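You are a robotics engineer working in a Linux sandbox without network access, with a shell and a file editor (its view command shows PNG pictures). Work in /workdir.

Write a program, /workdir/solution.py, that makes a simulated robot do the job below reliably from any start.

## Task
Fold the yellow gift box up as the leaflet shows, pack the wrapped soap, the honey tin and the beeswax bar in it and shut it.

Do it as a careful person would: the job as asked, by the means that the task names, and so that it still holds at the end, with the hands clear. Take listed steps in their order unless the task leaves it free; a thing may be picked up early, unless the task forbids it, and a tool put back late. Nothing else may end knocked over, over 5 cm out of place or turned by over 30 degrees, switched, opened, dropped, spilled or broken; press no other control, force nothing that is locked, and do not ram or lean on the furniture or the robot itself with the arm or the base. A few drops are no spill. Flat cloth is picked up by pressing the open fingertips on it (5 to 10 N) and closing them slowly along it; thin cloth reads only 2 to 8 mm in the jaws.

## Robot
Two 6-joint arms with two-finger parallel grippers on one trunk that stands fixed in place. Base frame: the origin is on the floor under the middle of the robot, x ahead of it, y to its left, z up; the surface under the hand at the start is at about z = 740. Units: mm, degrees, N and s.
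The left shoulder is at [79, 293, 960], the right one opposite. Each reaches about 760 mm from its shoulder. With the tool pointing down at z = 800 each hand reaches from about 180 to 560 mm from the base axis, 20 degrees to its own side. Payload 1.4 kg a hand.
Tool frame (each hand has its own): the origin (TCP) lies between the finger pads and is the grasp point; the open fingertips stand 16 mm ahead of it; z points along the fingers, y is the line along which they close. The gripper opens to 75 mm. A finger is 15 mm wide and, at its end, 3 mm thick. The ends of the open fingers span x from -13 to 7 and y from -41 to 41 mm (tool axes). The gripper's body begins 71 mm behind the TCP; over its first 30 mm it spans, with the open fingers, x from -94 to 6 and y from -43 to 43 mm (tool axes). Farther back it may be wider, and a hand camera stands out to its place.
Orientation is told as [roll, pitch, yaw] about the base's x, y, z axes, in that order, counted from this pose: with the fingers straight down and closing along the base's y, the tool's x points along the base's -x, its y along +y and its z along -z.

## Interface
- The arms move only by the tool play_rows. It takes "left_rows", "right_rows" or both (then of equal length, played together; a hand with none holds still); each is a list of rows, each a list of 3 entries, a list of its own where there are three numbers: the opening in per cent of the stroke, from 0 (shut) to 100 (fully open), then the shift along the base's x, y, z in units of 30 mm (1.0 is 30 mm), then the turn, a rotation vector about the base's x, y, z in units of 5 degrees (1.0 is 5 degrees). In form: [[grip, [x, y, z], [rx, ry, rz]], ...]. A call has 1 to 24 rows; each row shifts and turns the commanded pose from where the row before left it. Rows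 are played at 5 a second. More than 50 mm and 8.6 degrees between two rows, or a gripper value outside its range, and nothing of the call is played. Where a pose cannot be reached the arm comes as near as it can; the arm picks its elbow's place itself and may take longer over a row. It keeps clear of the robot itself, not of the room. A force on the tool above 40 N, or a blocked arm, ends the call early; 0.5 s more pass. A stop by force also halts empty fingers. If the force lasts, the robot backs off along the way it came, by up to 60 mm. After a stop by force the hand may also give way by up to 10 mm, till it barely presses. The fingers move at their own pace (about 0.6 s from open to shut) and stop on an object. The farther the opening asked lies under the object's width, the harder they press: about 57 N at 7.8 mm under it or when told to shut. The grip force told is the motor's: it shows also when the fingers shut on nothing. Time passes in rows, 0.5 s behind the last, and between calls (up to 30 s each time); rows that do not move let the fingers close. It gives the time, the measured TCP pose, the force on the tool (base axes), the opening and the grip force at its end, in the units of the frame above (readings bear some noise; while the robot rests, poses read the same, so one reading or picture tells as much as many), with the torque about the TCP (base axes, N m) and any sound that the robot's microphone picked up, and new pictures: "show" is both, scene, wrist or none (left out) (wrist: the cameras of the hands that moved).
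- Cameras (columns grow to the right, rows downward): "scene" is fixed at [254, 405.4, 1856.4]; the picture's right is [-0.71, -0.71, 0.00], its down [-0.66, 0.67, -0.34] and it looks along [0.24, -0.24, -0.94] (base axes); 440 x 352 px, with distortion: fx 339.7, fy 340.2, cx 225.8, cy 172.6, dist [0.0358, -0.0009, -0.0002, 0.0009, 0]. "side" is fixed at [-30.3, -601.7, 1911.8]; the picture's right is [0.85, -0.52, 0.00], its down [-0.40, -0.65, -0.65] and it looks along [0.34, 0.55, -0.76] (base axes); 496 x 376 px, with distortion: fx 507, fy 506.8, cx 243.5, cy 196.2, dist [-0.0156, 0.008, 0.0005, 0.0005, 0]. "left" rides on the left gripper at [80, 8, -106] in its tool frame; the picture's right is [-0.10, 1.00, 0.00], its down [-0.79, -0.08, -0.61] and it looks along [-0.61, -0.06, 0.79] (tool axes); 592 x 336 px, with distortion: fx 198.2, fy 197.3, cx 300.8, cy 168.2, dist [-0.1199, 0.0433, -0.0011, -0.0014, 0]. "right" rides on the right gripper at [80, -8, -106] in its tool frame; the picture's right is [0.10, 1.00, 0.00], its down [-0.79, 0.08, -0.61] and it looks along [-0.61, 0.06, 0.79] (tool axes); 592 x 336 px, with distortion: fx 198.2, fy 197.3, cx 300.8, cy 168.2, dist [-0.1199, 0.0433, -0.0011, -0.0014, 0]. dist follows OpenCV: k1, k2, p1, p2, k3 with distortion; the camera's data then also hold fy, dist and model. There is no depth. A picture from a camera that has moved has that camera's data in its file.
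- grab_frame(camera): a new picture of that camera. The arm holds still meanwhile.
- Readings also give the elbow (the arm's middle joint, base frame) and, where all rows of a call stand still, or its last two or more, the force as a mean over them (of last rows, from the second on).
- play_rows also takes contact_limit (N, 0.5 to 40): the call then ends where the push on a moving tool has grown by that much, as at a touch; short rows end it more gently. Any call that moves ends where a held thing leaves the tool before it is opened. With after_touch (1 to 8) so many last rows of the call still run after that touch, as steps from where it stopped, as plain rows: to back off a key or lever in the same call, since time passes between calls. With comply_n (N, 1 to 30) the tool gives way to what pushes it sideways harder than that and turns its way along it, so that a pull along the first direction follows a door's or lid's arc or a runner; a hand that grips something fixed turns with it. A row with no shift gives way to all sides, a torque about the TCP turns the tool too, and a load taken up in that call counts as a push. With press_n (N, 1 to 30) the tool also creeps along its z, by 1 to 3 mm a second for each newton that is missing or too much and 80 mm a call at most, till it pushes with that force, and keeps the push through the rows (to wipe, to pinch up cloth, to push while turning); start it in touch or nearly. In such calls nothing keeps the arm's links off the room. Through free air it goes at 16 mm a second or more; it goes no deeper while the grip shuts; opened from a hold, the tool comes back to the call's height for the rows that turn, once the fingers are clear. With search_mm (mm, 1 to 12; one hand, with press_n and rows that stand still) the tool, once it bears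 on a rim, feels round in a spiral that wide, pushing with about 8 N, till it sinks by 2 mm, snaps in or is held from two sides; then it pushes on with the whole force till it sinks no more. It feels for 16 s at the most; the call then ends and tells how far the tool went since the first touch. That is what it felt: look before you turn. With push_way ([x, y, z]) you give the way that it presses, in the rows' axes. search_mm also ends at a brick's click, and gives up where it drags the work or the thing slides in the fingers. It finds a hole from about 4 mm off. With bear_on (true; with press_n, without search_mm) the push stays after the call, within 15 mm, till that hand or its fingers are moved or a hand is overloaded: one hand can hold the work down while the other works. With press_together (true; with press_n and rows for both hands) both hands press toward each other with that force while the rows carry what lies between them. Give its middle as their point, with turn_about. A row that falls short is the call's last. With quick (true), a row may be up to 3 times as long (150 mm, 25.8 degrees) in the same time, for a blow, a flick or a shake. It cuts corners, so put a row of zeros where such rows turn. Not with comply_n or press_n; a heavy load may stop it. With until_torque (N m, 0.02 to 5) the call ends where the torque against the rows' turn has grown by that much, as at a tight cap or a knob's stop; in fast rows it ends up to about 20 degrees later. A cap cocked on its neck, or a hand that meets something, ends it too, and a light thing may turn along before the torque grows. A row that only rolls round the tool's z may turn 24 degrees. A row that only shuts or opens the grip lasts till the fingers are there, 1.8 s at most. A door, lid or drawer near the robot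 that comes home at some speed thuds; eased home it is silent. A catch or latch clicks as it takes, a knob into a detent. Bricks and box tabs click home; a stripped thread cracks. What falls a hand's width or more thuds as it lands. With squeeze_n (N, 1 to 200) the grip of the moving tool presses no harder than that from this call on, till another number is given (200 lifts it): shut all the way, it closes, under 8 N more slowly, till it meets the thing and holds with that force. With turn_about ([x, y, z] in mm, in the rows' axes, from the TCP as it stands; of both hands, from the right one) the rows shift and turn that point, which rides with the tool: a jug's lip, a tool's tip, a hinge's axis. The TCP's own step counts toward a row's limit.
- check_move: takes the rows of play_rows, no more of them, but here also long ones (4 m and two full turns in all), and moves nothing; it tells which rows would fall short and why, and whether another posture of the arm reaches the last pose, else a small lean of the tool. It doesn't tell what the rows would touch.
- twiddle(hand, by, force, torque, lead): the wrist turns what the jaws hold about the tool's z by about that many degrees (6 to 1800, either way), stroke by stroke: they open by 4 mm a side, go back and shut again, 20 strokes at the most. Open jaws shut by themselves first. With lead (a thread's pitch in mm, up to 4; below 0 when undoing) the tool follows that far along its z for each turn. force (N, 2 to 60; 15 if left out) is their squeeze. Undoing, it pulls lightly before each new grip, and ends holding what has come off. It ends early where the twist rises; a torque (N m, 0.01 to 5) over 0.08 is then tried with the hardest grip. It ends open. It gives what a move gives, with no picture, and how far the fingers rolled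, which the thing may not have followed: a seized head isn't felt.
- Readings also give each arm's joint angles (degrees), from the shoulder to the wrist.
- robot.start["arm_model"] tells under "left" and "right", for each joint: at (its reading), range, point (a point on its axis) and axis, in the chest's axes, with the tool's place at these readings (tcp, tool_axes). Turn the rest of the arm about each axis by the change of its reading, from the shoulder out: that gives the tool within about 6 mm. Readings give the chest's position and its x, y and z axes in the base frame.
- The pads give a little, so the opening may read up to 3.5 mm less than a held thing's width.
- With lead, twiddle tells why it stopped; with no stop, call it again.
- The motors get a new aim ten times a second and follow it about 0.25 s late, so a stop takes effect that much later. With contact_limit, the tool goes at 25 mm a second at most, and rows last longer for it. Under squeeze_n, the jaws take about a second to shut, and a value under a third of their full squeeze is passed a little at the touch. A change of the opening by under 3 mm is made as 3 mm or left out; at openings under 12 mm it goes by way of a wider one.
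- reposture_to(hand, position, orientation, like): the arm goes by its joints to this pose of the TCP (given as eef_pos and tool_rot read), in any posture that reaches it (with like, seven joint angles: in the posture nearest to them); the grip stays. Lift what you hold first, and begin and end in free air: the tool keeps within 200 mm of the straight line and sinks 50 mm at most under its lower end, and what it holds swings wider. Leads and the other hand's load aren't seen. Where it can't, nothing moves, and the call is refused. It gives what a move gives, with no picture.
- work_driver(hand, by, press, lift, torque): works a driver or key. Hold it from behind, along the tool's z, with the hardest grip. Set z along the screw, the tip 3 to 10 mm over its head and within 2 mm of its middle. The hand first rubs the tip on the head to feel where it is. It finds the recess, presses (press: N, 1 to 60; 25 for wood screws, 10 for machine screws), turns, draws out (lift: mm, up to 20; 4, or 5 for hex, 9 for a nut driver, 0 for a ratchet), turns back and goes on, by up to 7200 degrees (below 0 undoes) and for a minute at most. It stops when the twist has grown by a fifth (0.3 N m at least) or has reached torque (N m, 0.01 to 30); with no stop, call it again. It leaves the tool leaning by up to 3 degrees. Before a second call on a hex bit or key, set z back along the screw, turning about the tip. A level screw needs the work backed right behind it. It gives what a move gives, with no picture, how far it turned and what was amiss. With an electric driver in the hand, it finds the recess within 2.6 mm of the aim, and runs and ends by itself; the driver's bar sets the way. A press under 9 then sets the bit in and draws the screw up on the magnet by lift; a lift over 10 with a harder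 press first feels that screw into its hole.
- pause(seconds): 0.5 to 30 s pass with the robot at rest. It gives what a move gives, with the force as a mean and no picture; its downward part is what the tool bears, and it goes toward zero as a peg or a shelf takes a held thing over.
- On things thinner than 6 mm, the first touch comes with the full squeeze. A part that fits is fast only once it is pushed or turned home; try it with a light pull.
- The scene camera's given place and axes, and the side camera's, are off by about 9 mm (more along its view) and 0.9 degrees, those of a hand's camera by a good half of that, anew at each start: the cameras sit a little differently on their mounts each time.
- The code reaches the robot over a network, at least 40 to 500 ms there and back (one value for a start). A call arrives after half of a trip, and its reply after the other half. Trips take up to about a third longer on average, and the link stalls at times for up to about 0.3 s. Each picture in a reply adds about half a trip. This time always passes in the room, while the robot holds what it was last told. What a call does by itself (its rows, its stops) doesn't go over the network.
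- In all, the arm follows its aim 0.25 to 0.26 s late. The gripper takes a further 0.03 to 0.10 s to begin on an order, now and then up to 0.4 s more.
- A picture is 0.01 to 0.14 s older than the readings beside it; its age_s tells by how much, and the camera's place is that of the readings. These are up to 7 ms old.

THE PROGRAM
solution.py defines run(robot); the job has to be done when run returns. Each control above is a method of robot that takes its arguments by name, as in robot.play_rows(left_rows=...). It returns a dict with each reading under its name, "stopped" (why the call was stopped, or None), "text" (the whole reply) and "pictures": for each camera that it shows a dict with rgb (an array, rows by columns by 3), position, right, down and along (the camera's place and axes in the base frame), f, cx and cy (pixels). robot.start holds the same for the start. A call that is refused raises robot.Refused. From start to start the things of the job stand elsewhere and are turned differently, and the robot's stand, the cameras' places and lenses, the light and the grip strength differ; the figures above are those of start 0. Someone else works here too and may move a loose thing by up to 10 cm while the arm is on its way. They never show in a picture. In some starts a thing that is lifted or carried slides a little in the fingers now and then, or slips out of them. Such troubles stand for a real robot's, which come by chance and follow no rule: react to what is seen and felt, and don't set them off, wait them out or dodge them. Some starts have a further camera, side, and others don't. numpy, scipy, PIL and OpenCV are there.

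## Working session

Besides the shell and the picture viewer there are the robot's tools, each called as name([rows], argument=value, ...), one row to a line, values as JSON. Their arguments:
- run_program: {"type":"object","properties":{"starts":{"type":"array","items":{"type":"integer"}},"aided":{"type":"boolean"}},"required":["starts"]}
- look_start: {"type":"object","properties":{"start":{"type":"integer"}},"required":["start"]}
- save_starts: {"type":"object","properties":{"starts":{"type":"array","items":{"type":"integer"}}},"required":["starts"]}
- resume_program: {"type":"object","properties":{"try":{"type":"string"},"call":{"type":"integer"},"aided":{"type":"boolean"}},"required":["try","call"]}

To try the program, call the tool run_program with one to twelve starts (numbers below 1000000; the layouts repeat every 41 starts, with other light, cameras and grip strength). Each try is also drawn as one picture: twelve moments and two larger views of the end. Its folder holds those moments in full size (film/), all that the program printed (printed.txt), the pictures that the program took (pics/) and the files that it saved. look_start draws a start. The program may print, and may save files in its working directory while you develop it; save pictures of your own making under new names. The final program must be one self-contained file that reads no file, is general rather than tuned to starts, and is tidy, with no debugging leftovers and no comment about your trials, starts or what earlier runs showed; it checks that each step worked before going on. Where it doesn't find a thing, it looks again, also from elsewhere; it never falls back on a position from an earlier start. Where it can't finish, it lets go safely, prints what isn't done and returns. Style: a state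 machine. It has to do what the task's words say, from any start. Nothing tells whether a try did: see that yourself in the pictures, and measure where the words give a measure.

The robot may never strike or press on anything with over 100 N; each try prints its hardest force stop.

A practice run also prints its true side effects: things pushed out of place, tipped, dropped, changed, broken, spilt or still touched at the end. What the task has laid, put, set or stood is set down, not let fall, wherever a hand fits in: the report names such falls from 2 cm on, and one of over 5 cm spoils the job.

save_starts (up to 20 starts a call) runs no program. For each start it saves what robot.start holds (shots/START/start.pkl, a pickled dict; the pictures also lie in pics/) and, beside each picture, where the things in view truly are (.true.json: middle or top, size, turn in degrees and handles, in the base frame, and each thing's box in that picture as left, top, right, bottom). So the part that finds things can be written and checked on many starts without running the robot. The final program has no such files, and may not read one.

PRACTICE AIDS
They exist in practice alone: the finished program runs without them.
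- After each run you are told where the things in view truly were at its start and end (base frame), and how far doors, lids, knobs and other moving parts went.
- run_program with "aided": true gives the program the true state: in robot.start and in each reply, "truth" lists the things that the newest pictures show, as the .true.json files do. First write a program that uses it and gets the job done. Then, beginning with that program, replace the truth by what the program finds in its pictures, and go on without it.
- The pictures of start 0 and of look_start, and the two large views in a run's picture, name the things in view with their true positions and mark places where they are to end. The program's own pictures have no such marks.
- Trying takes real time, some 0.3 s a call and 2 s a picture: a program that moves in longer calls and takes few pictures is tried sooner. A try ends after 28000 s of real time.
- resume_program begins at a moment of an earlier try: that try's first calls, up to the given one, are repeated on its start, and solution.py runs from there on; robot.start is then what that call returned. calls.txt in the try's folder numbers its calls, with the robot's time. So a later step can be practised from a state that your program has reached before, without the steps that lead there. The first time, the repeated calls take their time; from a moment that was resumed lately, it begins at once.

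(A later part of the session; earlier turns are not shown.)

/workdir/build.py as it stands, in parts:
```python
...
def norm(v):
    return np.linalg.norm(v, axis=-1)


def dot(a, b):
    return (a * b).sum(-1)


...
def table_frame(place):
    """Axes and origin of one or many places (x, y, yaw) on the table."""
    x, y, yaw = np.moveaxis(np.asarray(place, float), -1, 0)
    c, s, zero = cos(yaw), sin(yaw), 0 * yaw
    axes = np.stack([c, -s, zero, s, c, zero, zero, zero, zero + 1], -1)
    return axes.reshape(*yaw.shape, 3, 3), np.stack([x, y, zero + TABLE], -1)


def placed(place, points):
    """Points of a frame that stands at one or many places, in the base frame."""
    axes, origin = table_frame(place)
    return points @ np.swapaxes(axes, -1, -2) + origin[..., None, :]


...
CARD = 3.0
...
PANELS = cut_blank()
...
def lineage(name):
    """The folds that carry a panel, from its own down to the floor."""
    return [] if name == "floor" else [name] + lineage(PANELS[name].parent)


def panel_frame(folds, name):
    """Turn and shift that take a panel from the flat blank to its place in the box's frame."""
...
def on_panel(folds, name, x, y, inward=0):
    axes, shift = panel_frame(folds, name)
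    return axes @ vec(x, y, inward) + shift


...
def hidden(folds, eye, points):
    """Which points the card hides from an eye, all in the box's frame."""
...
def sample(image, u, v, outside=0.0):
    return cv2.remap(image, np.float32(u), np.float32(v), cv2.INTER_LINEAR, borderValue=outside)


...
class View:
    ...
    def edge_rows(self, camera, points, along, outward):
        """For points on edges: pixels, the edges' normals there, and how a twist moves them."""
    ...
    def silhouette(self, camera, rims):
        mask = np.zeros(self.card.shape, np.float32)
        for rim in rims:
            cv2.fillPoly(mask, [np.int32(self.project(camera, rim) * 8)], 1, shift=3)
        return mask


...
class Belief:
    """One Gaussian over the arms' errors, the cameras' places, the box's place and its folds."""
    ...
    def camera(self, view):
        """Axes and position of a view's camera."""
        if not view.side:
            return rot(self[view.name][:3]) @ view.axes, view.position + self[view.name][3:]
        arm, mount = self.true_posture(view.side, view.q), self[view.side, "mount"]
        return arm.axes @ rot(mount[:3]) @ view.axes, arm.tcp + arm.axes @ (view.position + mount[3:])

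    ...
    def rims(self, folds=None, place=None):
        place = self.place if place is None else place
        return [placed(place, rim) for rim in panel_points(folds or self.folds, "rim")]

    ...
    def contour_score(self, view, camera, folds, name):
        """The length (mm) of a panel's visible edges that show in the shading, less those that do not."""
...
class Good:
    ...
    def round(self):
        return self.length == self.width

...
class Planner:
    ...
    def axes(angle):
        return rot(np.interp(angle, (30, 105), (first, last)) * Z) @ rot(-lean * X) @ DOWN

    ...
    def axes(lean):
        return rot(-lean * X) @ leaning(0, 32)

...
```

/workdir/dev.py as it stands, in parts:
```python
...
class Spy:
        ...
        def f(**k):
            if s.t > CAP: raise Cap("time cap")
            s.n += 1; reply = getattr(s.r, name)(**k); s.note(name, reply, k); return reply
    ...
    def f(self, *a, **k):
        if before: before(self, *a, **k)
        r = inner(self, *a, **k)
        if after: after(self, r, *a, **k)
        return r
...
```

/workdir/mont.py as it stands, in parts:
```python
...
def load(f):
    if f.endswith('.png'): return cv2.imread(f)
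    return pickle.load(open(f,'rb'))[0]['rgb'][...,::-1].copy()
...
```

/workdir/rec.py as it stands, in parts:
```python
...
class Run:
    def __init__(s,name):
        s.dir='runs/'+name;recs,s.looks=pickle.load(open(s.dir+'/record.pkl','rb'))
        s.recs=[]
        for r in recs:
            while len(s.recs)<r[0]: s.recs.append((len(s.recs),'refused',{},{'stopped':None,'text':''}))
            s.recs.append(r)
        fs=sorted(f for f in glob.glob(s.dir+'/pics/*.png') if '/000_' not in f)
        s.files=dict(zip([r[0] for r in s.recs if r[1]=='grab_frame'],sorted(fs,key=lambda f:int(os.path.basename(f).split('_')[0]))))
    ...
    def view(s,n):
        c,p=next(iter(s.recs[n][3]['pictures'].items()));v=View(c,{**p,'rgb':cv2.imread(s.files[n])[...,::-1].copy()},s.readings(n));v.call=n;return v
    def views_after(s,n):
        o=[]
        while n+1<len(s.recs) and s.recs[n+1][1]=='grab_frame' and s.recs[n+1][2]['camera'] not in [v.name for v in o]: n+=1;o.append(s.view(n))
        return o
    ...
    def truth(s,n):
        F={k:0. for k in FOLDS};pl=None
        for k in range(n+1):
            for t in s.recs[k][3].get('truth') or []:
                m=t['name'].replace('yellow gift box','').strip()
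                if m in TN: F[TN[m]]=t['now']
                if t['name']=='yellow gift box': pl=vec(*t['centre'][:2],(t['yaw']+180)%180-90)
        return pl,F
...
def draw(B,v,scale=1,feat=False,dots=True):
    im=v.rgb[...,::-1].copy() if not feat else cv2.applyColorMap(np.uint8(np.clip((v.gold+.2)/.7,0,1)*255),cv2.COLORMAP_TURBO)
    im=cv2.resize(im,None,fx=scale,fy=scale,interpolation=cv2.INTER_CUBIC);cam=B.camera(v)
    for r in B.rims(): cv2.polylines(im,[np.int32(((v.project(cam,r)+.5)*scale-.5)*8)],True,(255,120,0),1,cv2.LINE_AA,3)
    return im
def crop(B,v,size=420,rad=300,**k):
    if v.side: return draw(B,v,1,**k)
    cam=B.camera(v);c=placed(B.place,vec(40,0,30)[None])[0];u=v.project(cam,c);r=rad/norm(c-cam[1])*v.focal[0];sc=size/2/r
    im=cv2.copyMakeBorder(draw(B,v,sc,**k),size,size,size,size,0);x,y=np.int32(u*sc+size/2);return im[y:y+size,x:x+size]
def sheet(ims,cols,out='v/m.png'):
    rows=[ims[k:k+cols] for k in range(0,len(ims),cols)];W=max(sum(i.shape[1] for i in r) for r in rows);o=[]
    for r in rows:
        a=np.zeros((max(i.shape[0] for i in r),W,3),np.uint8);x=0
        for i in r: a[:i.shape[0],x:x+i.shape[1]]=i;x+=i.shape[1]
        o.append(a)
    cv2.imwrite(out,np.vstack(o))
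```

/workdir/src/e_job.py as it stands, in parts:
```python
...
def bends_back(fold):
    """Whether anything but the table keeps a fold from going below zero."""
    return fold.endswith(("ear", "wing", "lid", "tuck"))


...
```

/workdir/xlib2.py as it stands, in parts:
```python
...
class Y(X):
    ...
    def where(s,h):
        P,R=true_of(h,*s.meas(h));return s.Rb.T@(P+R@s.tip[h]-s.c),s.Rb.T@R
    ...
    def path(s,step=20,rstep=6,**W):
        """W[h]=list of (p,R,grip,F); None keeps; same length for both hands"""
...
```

View /workdir/v/m.png

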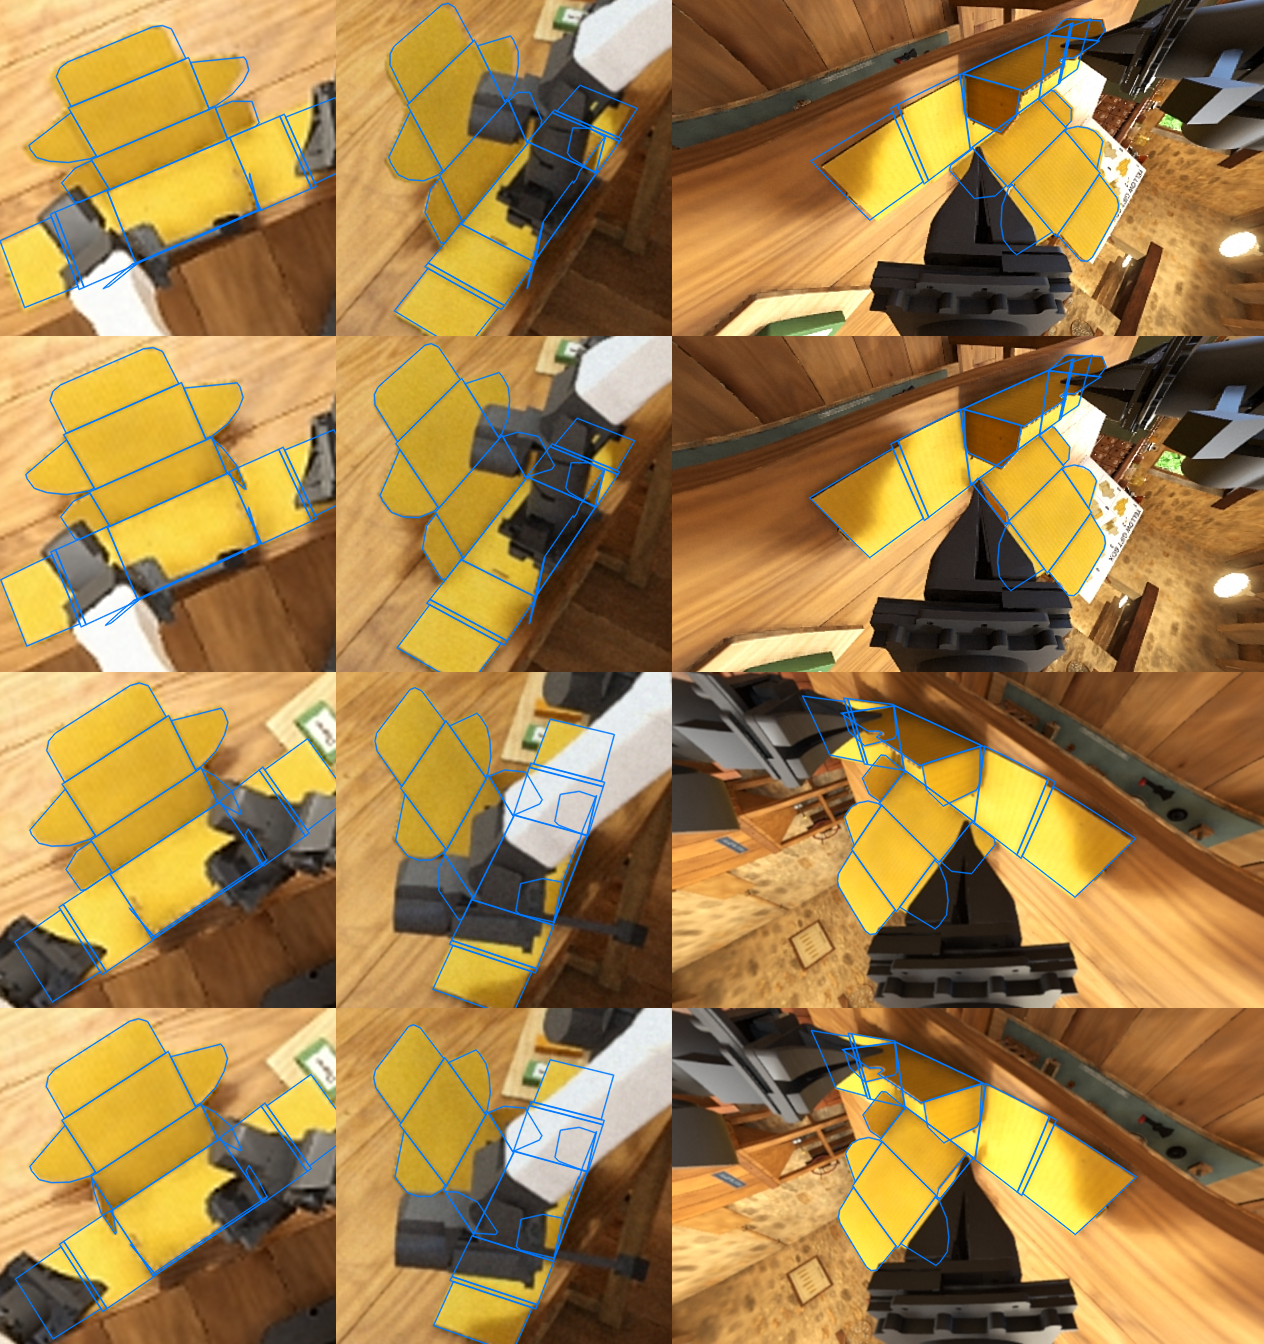

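```bash
cd /workdir; cat > d30.py <<'EOF'
from rec import *
def parts(B,views,name,angles):
    folds, cameras = B.folds, [B.camera(v) for v in views]
    moving = [name in lineage(p) for p in PANELS]
    fixed = [r for r, m in zip(B.rims(), moving) if not m]
    pivot = placed(B.place, on_panel(folds, name, *PANELS[name].pivot[:2])[None])[0]
    ev = [v.card * (1 - v.silhouette(c, fixed)) * (max(norm(c[1] - pivot), 150) / v.focal[0]) ** 2 for v, c in zip(views, cameras)]
    out=[]
    for a in angles:
        sh={**folds,name:a};rims=list(itertools.compress(B.rims(sh),moving))
        out.append([(float(np.vdot(e,v.silhouette(c,rims))),5*B.contour_score(v,c,sh,name)) for v,c,e in zip(views,cameras,ev)])
    return np.array(out)
if __name__=='__main__':
  R=Run('067_start84');ims=[]
  for n in (182,221,262):
    l=[l for l in R.looks if l['n']>=n-3 and 'check' in l][0];n=l['n']
    B=Belief();B.mean=l['mean'].copy();name=l['check'][0];vs=R.views_after(n);A=np.arange(-42,125,6)
    P=parts(B,vs,name,A);print(n,name,B.folds[name])
    for k,v in enumerate(vs): print(v.name.ljust(6),'area',P[:,k,0].round().astype(int));print('       cont',P[:,k,1].round().astype(int))
    print('total',P.sum((1,2)).round().astype(int));print(A)
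    B.mean[B.slots[name]]=0
    ims+= [draw(B,vs[2],1),draw(B,vs[2],1,feat=True)]
  sheet(ims,2)
EOF
python3 d30.py
```

```text
182 right front ear 75.0
scene  area [-205 -286 -286 -205 -225 -225  -61    0    0    0    0    0    0    0    0    0    0    0    0    0    0    0    0    0    0    0    0    0]
       cont [-126  358  344  259  132  -13   87  562  448  -63 -380 -495 -495 -472 -419 -367 -376 -386 -386 -324 -126   12   35 -124 -121 -231 -303 -458]
side   area [-1428 -1251 -1007  -778  -535  -190   -47     0     0     0     0     0     0     0     0     0     0     0     0     0     0     0     0     0     0     0     0     0]
       cont [ 148  258  146   22 -110    5  305  445  400  109   -4 -217 -262  107    0   56  -47    6   53   92  105  120   90   90   90   43   32   56]
right  area [-873 -453 -117 -171 -223 -162  -47    0    0    0    0    0    0    0    0    0    0    0    0    0    0    0    0    0    0    0    0    0]
       cont [  58   78  217  155  203   13 -109 -101 -149 -253 -355 -488 -470 -494 -471 -446 -369 -356  180  489  660  544  169  123   42   47   -4  -42]
total [-2424 -1295  -703  -718  -757  -572   127   906   699  -207  -739 -1200 -1227  -859  -890  -757  -792  -736  -154   256   639   676   294    89    11  -141  -275  -444]
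[-42 -36 -30 -24 -18 -12  -6   0   6  12  18  24  30  36  42  48  54  60  66  72  78  84  90  96 102 108 114 120]
221 right front ear 75.0
scene  area [-287 -255 -275 -193 -218 -171   19   15    0    0    0    0    0    0    0    0    0    0    0    0    0    0    0    0    0    0    0    0]
       cont [ 439  391  283  263  147  115  636  578   -2 -438 -540 -560 -521 -489 -467 -429 -373 -338 -324 -198   37   79   19  179 -136 -441 -514 -568]
side   area [-1189 -1053  -819  -540  -257   -20    75     0     0     0     0     0     0     0     0     0     0     0     0     0     0     0     0     0     0     0     0     0]
       cont [ 191   92  -12  -69  -96  220  415  474  506  558   59 -190   87  -15    8    5   42  108  110   90   90   60   60   60   60   26   -3  -18]
right  area [-818 -403  -98 -185 -239 -184  -76    0    0    0    0    0    0    0    0    0    0    0    0    0    0    0    0    0    0    0    0    0]
       cont [ 190  170  321  175   70  -34  -32 -115 -251 -404 -481 -398 -448 -392 -364 -343 -263   30  242  638  660  660  205  139   70   28  -47  -59]
total [-1474 -1057  -600  -549  -592   -74  1037   953   253  -285  -962 -1148  -883  -896  -823  -767  -594  -200    28   529   787   799   284   378    -6  -387  -565  -645]
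[-42 -36 -30 -24 -18 -12  -6   0   6  12  18  24  30  36  42  48  54  60  66  72  78  84  90  96 102 108 114 120]
262 left front ear 75.0
scene  area [-257 -257 -175 -248 -178 -158   -3    8    0    0    0    0    0    0    0    0    0    0    0    0    0    0    0    0    0    0    0    0]
       cont [-180 -111  453  480  450  515  655  659    3 -441 -582 -614 -574 -535 -491 -452 -440 -455 -455 -402  -31  124 -127 -191 -156 -459 -580 -524]
side   area [-770 -668 -533 -363 -238 -161  -31    0    0    0    0    0    0    0    0    0    0    0    0    0    0    0    0    0    0    0    0    0]
       cont [258 261 172 224  80  17 407 581 269 147 144  37  44  10  11  11  67  51  53  90  90  90  90  47  34  34  34  16]
left   area [-604 -327  -73 -196 -239 -172  -58    0    0    0    0    0    0    0    0    0    0    0    0    0    0    0    0    0    0    0    0    0]
       cont [  -9  -50  222  198   47   -6   56  -73 -155 -375 -438 -472 -462 -434 -399 -337 -293 -112   28  373  399  181 -112 -220 -212 -251 -298 -308]
total [-1562 -1152    65    95   -77    36  1025  1175   117  -669  -876 -1049  -992  -958  -879  -778  -667  -517  -375    61   458   394  -149  -364  -333  -676  -845  -817]
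[-42 -36 -30 -24 -18 -12  -6   0   6  12  18  24  30  36  42  48  54  60  66  72  78  84  90  96 102 108 114 120]
```

View /workdir/v/m.png

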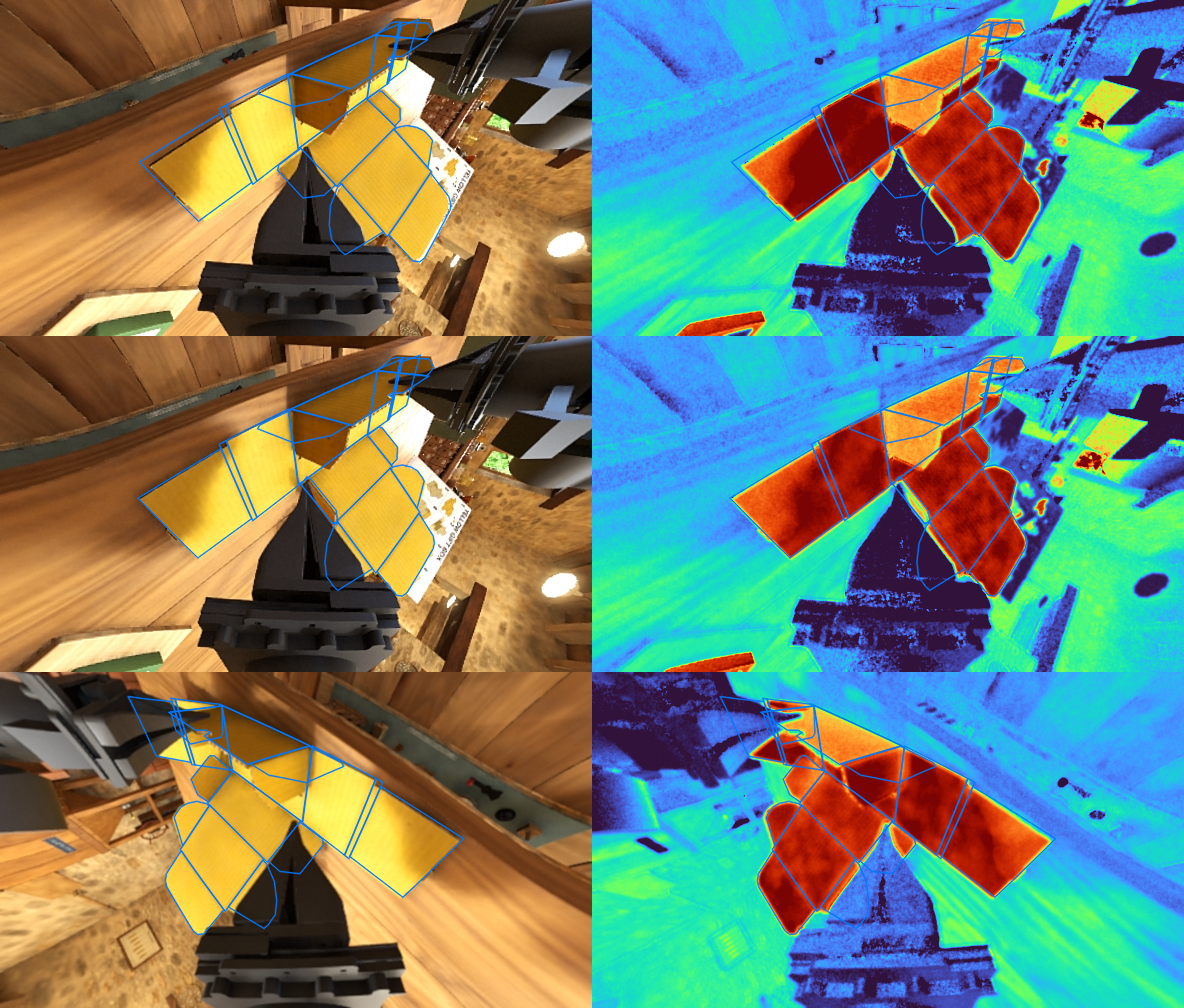

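```bash
cd /workdir; cat > d31.py <<'EOF'
from rec import *
import multiprocessing as mp
def contour2(self, view, camera, folds, name, taken):
    panel, (axes, shift) = PANELS[name], panel_frame(folds, name)
    box_axes, origin = table_frame(self.place)
    points = panel.edge @ axes.T + shift
    shown = ~hidden(folds, (camera[1] - origin) @ box_axes, points)
    shown &= np.abs((panel.edge - panel.pivot) @ np.cross(panel.hinge, Z)) > CARD
    outward = panel.normals @ axes.T @ box_axes.T
    pixels, normals, _ = view.edge_rows(camera, placed(self.place, points), np.cross(box_axes @ axes[:, 2], outward), outward)
    across = np.linspace(-1, 1, 7)[:, None] * normals[:, None] * (3 if view.side else 1.5)
    u, v = np.moveaxis(pixels[:, None] + across, -1, 0)
    shown &= sample(view.coloured, u, v).min(1) > 0.9
    s=np.clip(np.ptp(sample(view.shade, u, v), axis=1) / 0.07 - 1.5, -1, 1) * shown
    rim=sample(taken,u,v); known=np.ptp(rim,axis=1)>0.2
    face=abs(dot(box_axes@axes[:,2],(lambda d:d/norm(d))(camera[1]-placed(self.place,points).mean(0))))
    return 6*s.sum(),6*np.where(known,np.minimum(s,0),s).sum(),face
def parts(B,views,name,angles):
    folds, cameras = B.folds, [B.camera(v) for v in views]
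    moving = [name in lineage(p) for p in PANELS]
    fixed = [r for r, m in zip(B.rims(), moving) if not m]
    pivot = placed(B.place, on_panel(folds, name, *PANELS[name].pivot[:2])[None])[0]
    sil=[v.silhouette(c, fixed) for v, c in zip(views, cameras)]
    ev = [v.card * (1 - s) * (max(norm(c[1] - pivot), 150) / v.focal[0]) ** 2 for v, c,s in zip(views, cameras,sil)]
    sil=[cv2.blur(s,(3,3)) for s in sil]
    out=[]
    for a in angles:
        sh={**folds,name:a};rims=list(itertools.compress(B.rims(sh),moving))
        out.append([(float(np.vdot(e,v.silhouette(c,rims))),*contour2(B,v,c,sh,name,s)) for v,c,e,s in zip(views,cameras,ev,sil)])
    return np.array(out)
def one(d):
    o=[]
    try: R=Run(d[5:])
    except Exception as e: return o
    for l in R.looks:
        if not l.get('check'): continue
        try: vs=R.views_after(l['n'])
        except Exception: continue
        if not vs: continue
        pl,F=R.truth(l['n']+len(vs));B=Belief();B.mean=l['mean'].copy()
        if pl is None: continue
        for name in l['check']:
            A=np.r_[B.folds[name],np.arange(-42 if bends_back(name) else 0,125,6)]
            o.append(dict(run=d[5:],n=l['n'],name=name,A=A,true=F[name],P=parts(B,vs,name,A),views=[v.name for v in vs],many=len(l['check'])>4))
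    return o
if __name__=='__main__':
    ds=[d for d in sorted(glob.glob('runs/06[1257]_start*')) if os.path.exists(d+'/record.pkl') and glob.glob(d+'/pics/*.png')]
    with mp.Pool(2) as p: o=sum(p.map(one,ds,1),[])
    pickle.dump(o,open('/tmp/sweeps.pkl','wb'));print(len(ds),len(o))
EOF
time python3 d31.py
```

```text
48 1197
real	3m31.382s
user	6m50.909s
sys	0m1.798s
```

```bash
cd /workdir; cat > d32.py <<'EOF'
import pickle,numpy as np,collections
o=pickle.load(open('/tmp/sweeps.pkl','rb'))
def ev(label,f,show=False):
    bad=collections.Counter();marg=[]
    for e in o:
        A=e['A'];s=f(e)-300*np.minimum(abs(A-A[0])/20,1);a=A[s.argmax()]
        if abs(a-e['true'])>14:
            bad[e['many'],abs(A[0]-e['true'])<=14]+=1
            if show: print('  ',e['run'],e['n'],e['name'],'prior %.0f got %.0f true %.0f'%(A[0],a,e['true']),'many'*e['many'])
        if not e['many']:
            near=abs(A-e['true'])<=14;far=abs(A-e['true'])>25
            if near.any(): marg.append(s[near].max()-s[far].max())
    print(label,dict(bad),'margins',np.sort(marg)[[0,2,5,10,20,50,100]].round())
hand=lambda e:np.array([v in('left','right') for v in e['views']])
ev('old',lambda e:(e['P'][...,0]+5*e['P'][...,1]).sum(1),True)
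ev('known',lambda e:(e['P'][...,0]+5*e['P'][...,2]).sum(1),True)
ev('face',lambda e:(e['P'][...,0]+5*e['P'][...,1]*np.minimum(1,.3+2*e['P'][...,3])).sum(1))
ev('hand',lambda e:(e['P'][...,0]+5*e['P'][...,1]*np.where(hand(e),1,.4)).sum(1))
ev('known hand',lambda e:(e['P'][...,0]+5*e['P'][...,2]*np.where(hand(e),1,.5)).sum(1))
ev('known face',lambda e:(e['P'][...,0]+5*e['P'][...,2]*np.minimum(1,.3+2*e['P'][...,3])).sum(1))
EOF
python3 d32.py
```

```text
   061_start12 384 tuck prior 80 got 96 true 82 
   061_start13 416 left wing prior 96 got 120 true 96 
   061_start13 429 lid prior 60 got 36 true 58 
   061_start13 429 tuck prior 113 got -24 true 109 
   061_start13 445 tuck prior 79 got 114 true 82 
   061_start13 445 left wing prior 102 got -24 true 96 
   061_start37 80 front prior 88 got 66 true 16 
   062_start45 240 tuck prior 0 got -24 true -0 many
   062_start45 240 left wing prior 1 got -18 true 0 many
   062_start45 240 right wing prior 3 got -12 true 4 many
   062_start45 307 left front ear prior 73 got 108 true 76 many
   062_start45 307 left back ear prior 73 got 96 true 71 many
   062_start45 307 left wing prior -0 got -24 true 0 many
   062_start45 307 left inner prior 0 got 42 true 1 many
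   062_start45 307 right outer prior 48 got 30 true 52 many
   062_start45 356 tuck prior -1 got -30 true -0 many
   062_start45 356 left wing prior 1 got -18 true 0 many
   062_start45 356 right wing prior 2 got -24 true 4 many
   062_start47 72 front prior 88 got 102 true 82 
   062_start47 242 tuck prior 0 got -24 true 0 many
   062_start47 242 left wing prior -1 got -18 true 0 many
   062_start47 277 tuck prior 2 got -24 true -0 many
   062_start47 277 left wing prior -4 got -18 true 0 many
   062_start47 277 right wing prior 4 got -18 true 4 many
   062_start47 318 back prior 64 got 120 true 59 many
   062_start47 318 lid prior -5 got 78 true -1 many
   062_start47 318 tuck prior 2 got 96 true -0 many
   062_start47 318 left front ear prior 75 got 24 true 78 many
   062_start47 318 left back ear prior 89 got 120 true 72 many
   062_start47 318 left wing prior -4 got 120 true 0 many
   062_start47 318 left outer prior 27 got 120 true 17 many
   062_start47 318 left inner prior 1 got 114 true 0 many
   062_start47 318 right wing prior 4 got 120 true 4 many
   062_start47 318 right outer prior 48 got 114 true 35 many
   062_start47 329 back prior 64 got 120 true 58 many
   062_start47 329 lid prior -5 got 78 true -1 many
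   062_start47 329 tuck prior 2 got 96 true -0 many
   062_start47 329 left front ear prior 75 got 24 true 78 many
   062_start47 329 left back ear prior 89 got 120 true 72 many
   062_start47 329 left wing prior -4 got 120 true 0 many
   062_start47 329 left outer prior 27 got 120 true 17 many
   062_start47 329 left inner prior 1 got 120 true 0 many
   062_start47 329 right wing prior 4 got 120 true 4 many
   062_start47 329 right outer prior 48 got 120 true 34 many
   062_start47 337 back prior 64 got 120 true 58 many
   062_start47 337 lid prior -5 got 78 true -1 many
   062_start47 337 tuck prior 2 got 102 true -0 many
   062_start47 337 left front ear prior 75 got 18 true 78 many
   062_start47 337 left back ear prior 89 got 96 true 72 many
   062_start47 337 left wing prior -4 got 120 true 0 many
   062_start47 337 left outer prior 27 got 120 true 17 many
   062_start47 337 left inner prior 1 got 120 true 0 many
   062_start47 337 right wing prior 4 got 120 true 4 many
   062_start47 337 right outer prior 48 got 114 true 34 many
   062_start55 133 right back ear prior 75 got 75 true 44 
   062_start63 72 front prior 88 got 60 true 12 
   062_start63 93 front prior 88 got 84 true 22 
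   062_start64 56 tuck prior -0 got -24 true 0 many
   062_start64 56 left wing prior 0 got -36 true 0 many
   062_start64 56 right wing prior 0 got 96 true 0 many
   062_start64 56 right outer prior -0 got 66 true 0 many
   062_start64 56 right inner prior -0 got 114 true 0 many
   062_start64 242 lid prior -0 got 36 true -0 many
   062_start64 242 tuck prior 1 got 90 true 0 many
   062_start64 242 left wing prior 1 got 42 true 1 many
   062_start64 242 right wing prior 5 got 30 true 5 many
   062_start64 258 front prior 92 got 108 true 88 many
   062_start64 258 lid prior -1 got -18 true -0 many
   062_start64 258 tuck prior 3 got -42 true 0 many
   062_start64 258 left front ear prior 78 got 30 true 79 many
   062_start64 258 left back ear prior 89 got -30 true 80 many
   062_start64 258 left wing prior 3 got -30 true 1 many
   062_start64 258 right wing prior 5 got 120 true 5 many
   062_start64 258 right outer prior 91 got 114 true 90 many
   062_start64 331 lid prior -1 got 18 true -1 many
   062_start64 331 tuck prior 6 got 54 true 0 many
   062_start64 331 left wing prior 2 got 24 true -2 many
   065_start50 333 right wing prior 5 got -24 true 5 
   065_start68 412 tuck prior 80 got 96 true 80 
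   065_start73 350 tuck prior 80 got 96 true 82 
   065_start74 414 tuck prior 80 got 96 true 82 
   065_start75 146 right front ear prior 75 got 96 true 80 
   065_start75 362 tuck prior 80 got 96 true 79 
   067_start104 369 tuck prior 80 got 96 true 81 
   067_start226 59 back prior 0 got 36 true -0 many
   067_start226 59 lid prior -0 got 54 true -0 many
   067_start226 59 tuck prior -1 got 60 true 0 many
   067_start226 79 back prior 15 got 30 true -0 many
   067_start226 79 lid prior -1 got 18 true -0 many
   067_start226 79 tuck prior 56 got 84 true 0 many
   067_start226 79 left wing prior -8 got -18 true 0 many
   067_start226 79 right wing prior -30 got -24 true 0 many
   067_start226 99 back prior 12 got 30 true -0 many
   067_start226 99 lid prior -2 got 18 true -0 many
   067_start226 99 tuck prior 55 got 66 true 0 many
   067_start226 99 right wing prior -23 got -18 true 0 many
   067_start226 119 back prior 13 got 30 true -0 many
   067_start226 119 lid prior -5 got 24 true -0 many
   067_start226 119 tuck prior 55 got 66 true 0 many
   067_start226 119 right wing prior -25 got -18 true 0 many
   067_start226 139 tuck prior 54 got 66 true 0 many
   067_start226 139 right wing prior -23 got -18 true 0 many
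   067_start226 147 tuck prior 60 got 60 true 0 many
   067_start84 182 right front ear prior 75 got 0 true 81 
   067_start84 208 right front ear prior 75 got -6 true 82 
   067_start84 262 left front ear prior 75 got 0 true 82 
   067_start84 285 left front ear prior 75 got -6 true 84 
   067_start84 298 left front ear prior 75 got -6 true 84 
   067_start84 311 left front ear prior 75 got -6 true 84 
   067_start84 324 left front ear prior 75 got 0 true 85 
   067_start84 333 left front ear prior -0 got -0 true 85 many
   067_start85 161 right front ear prior 75 got 6 true 82 
   067_start95 111 right inner prior 0 got 18 true 0 many
old {(False, np.True_): 22, (False, np.False_): 4, (True, np.True_): 73, (True, np.False_): 14} margins [-19526. -11873.  -3108.   -421.    115.    787.   1174.]
   061_start1 344 tuck prior 80 got 120 true 82 
   061_start12 384 tuck prior 80 got 96 true 82 
   061_start13 416 left wing prior 96 got 120 true 96 
   061_start13 429 lid prior 60 got 36 true 58 
   061_start13 429 tuck prior 113 got -24 true 109 
   061_start13 445 tuck prior 79 got 114 true 82 
   061_start13 445 left wing prior 102 got -24 true 96 
   061_start37 80 front prior 88 got 66 true 16 
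   062_start45 240 tuck prior 0 got -24 true -0 many
   062_start45 240 left wing prior 1 got -18 true 0 many
   062_start45 240 right wing prior 3 got -12 true 4 many
   062_start45 307 left front ear prior 73 got 108 true 76 many
   062_start45 307 left back ear prior 73 got 96 true 71 many
   062_start45 307 left wing prior -0 got -24 true 0 many
   062_start45 307 left inner prior 0 got 42 true 1 many
   062_start45 307 right outer prior 48 got 30 true 52 many
   062_start45 356 tuck prior -1 got -30 true -0 many
   062_start45 356 left wing prior 1 got -18 true 0 many
   062_start45 356 right wing prior 2 got -24 true 4 many
   062_start47 72 front prior 88 got 102 true 82 
   062_start47 242 tuck prior 0 got -24 true 0 many
   062_start47 242 left wing prior -1 got -18 true 0 many
   062_start47 277 tuck prior 2 got -24 true -0 many
   062_start47 277 left wing prior -4 got -18 true 0 many
   062_start47 277 right wing prior 4 got -18 true 4 many
   062_start47 318 back prior 64 got 120 true 59 many
   062_start47 318 lid prior -5 got 78 true -1 many
   062_start47 318 tuck prior 2 got 96 true -0 many
   062_start47 318 left front ear prior 75 got 24 true 78 many
   062_start47 318 left back ear prior 89 got 120 true 72 many
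   062_start47 318 left wing prior -4 got 120 true 0 many
   062_start47 318 left outer prior 27 got 120 true 17 many
   062_start47 318 left inner prior 1 got 120 true 0 many
   062_start47 318 right wing prior 4 got 120 true 4 many
   062_start47 318 right outer prior 48 got 114 true 35 many
   062_start47 329 back prior 64 got 120 true 58 many
   062_start47 329 lid prior -5 got 78 true -1 many
   062_start47 329 tuck prior 2 got 102 true -0 many
   062_start47 329 left front ear prior 75 got 24 true 78 many
   062_start47 329 left back ear prior 89 got 120 true 72 many
   062_start47 329 left wing prior -4 got 120 true 0 many
   062_start47 329 left outer prior 27 got 120 true 17 many
   062_start47 329 left inner prior 1 got 120 true 0 many
   062_start47 329 right wing prior 4 got 120 true 4 many
   062_start47 329 right outer prior 48 got 120 true 34 many
   062_start47 337 back prior 64 got 120 true 58 many
   062_start47 337 lid prior -5 got 78 true -1 many
   062_start47 337 tuck prior 2 got 102 true -0 many
   062_start47 337 left front ear prior 75 got 18 true 78 many
   062_start47 337 left back ear prior 89 got 96 true 72 many
   062_start47 337 left wing prior -4 got 120 true 0 many
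   062_start47 337 left outer prior 27 got 120 true 17 many
   062_start47 337 left inner prior 1 got 120 true 0 many
   062_start47 337 right wing prior 4 got 120 true 4 many
   062_start47 337 right outer prior 48 got 114 true 34 many
   062_start55 133 right back ear prior 75 got 75 true 44 
   062_start61 74 front prior 88 got 102 true 82 
   062_start63 72 front prior 88 got 60 true 12 
   062_start63 93 front prior 88 got 88 true 22 
   062_start64 56 tuck prior -0 got -24 true 0 many
   062_start64 56 left wing prior 0 got -42 true 0 many
   062_start64 56 right wing prior 0 got 96 true 0 many
   062_start64 56 right outer prior -0 got 66 true 0 many
   062_start64 56 right inner prior -0 got 120 true 0 many
   062_start64 242 lid prior -0 got 30 true -0 many
   062_start64 242 tuck prior 1 got 96 true 0 many
   062_start64 242 left wing prior 1 got 78 true 1 many
   062_start64 242 right wing prior 5 got 30 true 5 many
   062_start64 258 front prior 92 got 108 true 88 many
   062_start64 258 lid prior -1 got -18 true -0 many
   062_start64 258 tuck prior 3 got -42 true 0 many
   062_start64 258 left front ear prior 78 got 30 true 79 many
   062_start64 258 left back ear prior 89 got -30 true 80 many
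   062_start64 258 left wing prior 3 got -36 true 1 many
   062_start64 258 right wing prior 5 got 120 true 5 many
   062_start64 258 right outer prior 91 got 114 true 90 many
   062_start64 331 lid prior -1 got 18 true -1 many
   062_start64 331 tuck prior 6 got 54 true 0 many
   062_start64 331 left wing prior 2 got 24 true -2 many
   065_start50 333 right wing prior 5 got -24 true 5 
   065_start65 392 tuck prior 80 got 96 true 79 
   065_start68 412 tuck prior 80 got 96 true 80 
   065_start73 350 tuck prior 80 got 96 true 82 
   065_start74 414 tuck prior 80 got 96 true 82 
   065_start75 146 right front ear prior 75 got 96 true 80 
   065_start75 362 tuck prior 80 got 96 true 79 
   067_start104 369 tuck prior 80 got 96 true 81 
   067_start226 59 back prior 0 got 36 true -0 many
   067_start226 59 lid prior -0 got 54 true -0 many
   067_start226 59 tuck prior -1 got 60 true 0 many
   067_start226 79 back prior 15 got 30 true -0 many
   067_start226 79 lid prior -1 got 18 true -0 many
   067_start226 79 tuck prior 56 got 84 true 0 many
   067_start226 79 left wing prior -8 got -18 true 0 many
   067_start226 79 right wing prior -30 got -24 true 0 many
   067_start226 99 back prior 12 got 30 true -0 many
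   067_start226 99 lid prior -2 got 18 true -0 many
   067_start226 99 tuck prior 55 got 66 true 0 many
   067_start226 99 right wing prior -23 got -18 true 0 many
   067_start226 119 back prior 13 got 30 true -0 many
   067_start226 119 lid prior -5 got 24 true -0 many
   067_start226 119 tuck prior 55 got 66 true 0 many
   067_start226 119 right wing prior -25 got -18 true 0 many
   067_start226 139 tuck prior 54 got 66 true 0 many
   067_start226 139 right wing prior -23 got -18 true 0 many
   067_start226 147 tuck prior 60 got 60 true 0 many
   067_start95 111 right inner prior 0 got 18 true 0 many
known {(False, np.True_): 17, (False, np.False_): 4, (True, np.True_): 73, (True, np.False_): 13} margins [-19000. -11534.  -3267.    -58.    381.    914.   1301.]
face {(False, np.True_): 22, (False, np.False_): 4, (True, np.True_): 74, (True, np.False_): 13} margins [-19512. -11705.  -2869.   -110.    260.    692.   1035.]
hand {(False, np.True_): 9, (False, np.False_): 4, (True, np.True_): 71, (True, np.False_): 14} margins [-20127. -11558.  -3065.    245.    411.    652.    938.]
known hand {(False, np.True_): 9, (False, np.False_): 4, (True, np.True_): 70, (True, np.False_): 13} margins [-19575. -11354.  -3095.    244.    480.    749.   1057.]
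known face {(False, np.True_): 23, (False, np.False_): 5, (True, np.True_): 72, (True, np.False_): 13} margins [-19449. -11493.  -3016.   -254.    339.    816.   1098.]
```

```bash
cd /workdir; python3 - <<'EOF'
import pickle,numpy as np
np.set_printoptions(linewidth=220,suppress=True)
o=pickle.load(open('/tmp/sweeps.pkl','rb'))
for e in o:
    if (e['run'],e['n'],e['name']) in (('067_start226',59,'tuck'),('067_start226',59,'back'),('062_start45',240,'tuck'),('062_start45',240,'left wing'),('062_start47',242,'tuck')):
        print(e['run'],e['name']);print('      ',e['A'][1::2].astype(int))
        for k,v in enumerate(e['views']): print(v.ljust(6),e['P'][1::2,k,0].round().astype(int))
from rec import *
ims=[]
for nm,n in(('067_start226',59),('062_start45',240),('062_start47',242)):
    R=Run(nm);l=[l for l in R.looks if l['n']==n][0];B=Belief();B.mean=l['mean'].copy()
    vs=R.views_after(n);ims+=[crop(B,v,280,300) if not v.side else cv2.resize(draw(B,v),(493,280)) for v in vs]+[np.zeros((280,280,3),np.uint8)]*(4-len(vs))
sheet(ims,4)
EOF
```

```text
062_start45 tuck
       [-42 -30 -18  -6   6  18  30  42  54  66  78  90 102 114]
scene  [4991 6144 5371 3547 1589   53   53  -45  -78  -63  -38  -38  -12   20]
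side   [5722 5920 5686 5163 4304 3519 2568 1662  849   24   24   24   24   24]
left   [19456 21778 23011 23242 22594 21884 19719 16865 12973  8379  2897   181   181   181]
right  [0 0 0 0 0 0 0 0 0 0 0 0 0 0]
062_start45 left wing
       [-42 -30 -18  -6   6  18  30  42  54  66  78  90 102 114]
scene  [ 720 1171 1469  779  -12 -397 -203   -8   72   17    0    0    0    0]
side   [4118 4154 3930 3525 2867 2166 1270  386   17   17   17   17   17   17]
left   [ 9054  9904 10490 10739 10327  9630  8466  6884  4690  2116    30    22    22    22]
right  [0 0 0 0 0 0 0 0 0 0 0 0 0 0]
062_start47 tuck
       [-42 -30 -18  -6   6  18  30  42  54  66  78  90 102 114]
scene  [9336 9482 8855 7663 6008 4131 1969   47   47   47   47   47   47   47]
side   [6500 6571 5888 4656 3251 1949  990  264   95   44  -32 -209 -330 -371]
left   [22491 25090 27073 27044 26413 25366 22687 18985 14296  8923  2914   131   131   131]
right  [0 0 0 0 0 0 0 0 0 0 0 0 0 0]
067_start226 back
       [  0  12  24  36  48  60  72  84  96 108 120]
scene  [46241 42701 40813 41274 43638 38986 31211 23073 12172    85    85]
side   [40289 35039 29708 26001 22505 19341 15835 12832  6615   916    41]
left   [ 62431  81339  94053 114420 116783 116859 116422 114182 111132  97362  66786]
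right  [62283 55723 49357 41707 31252 19705 11809  8776  5897  3584  1562]
067_start226 tuck
       [-42 -30 -18  -6   6  18  30  42  54  66  78  90 102 114]
scene  [3936 5432 7063 8007 7648 7197 7197 7479 7970 7169 5599 3874 1887    0]
side   [2483 4028 5570 6919 7018 6370 5940 5795 5982 5800 4677 3467 2038  498]
left   [   -1  -657 -1574  1058  4116  7980 10732 12492 14104 14850 14378 13223 10298  5825]
right  [  330  3793  9568 15420 20100 20161 19476 18892 18178 17582 16837 15676 14128 10635]
```

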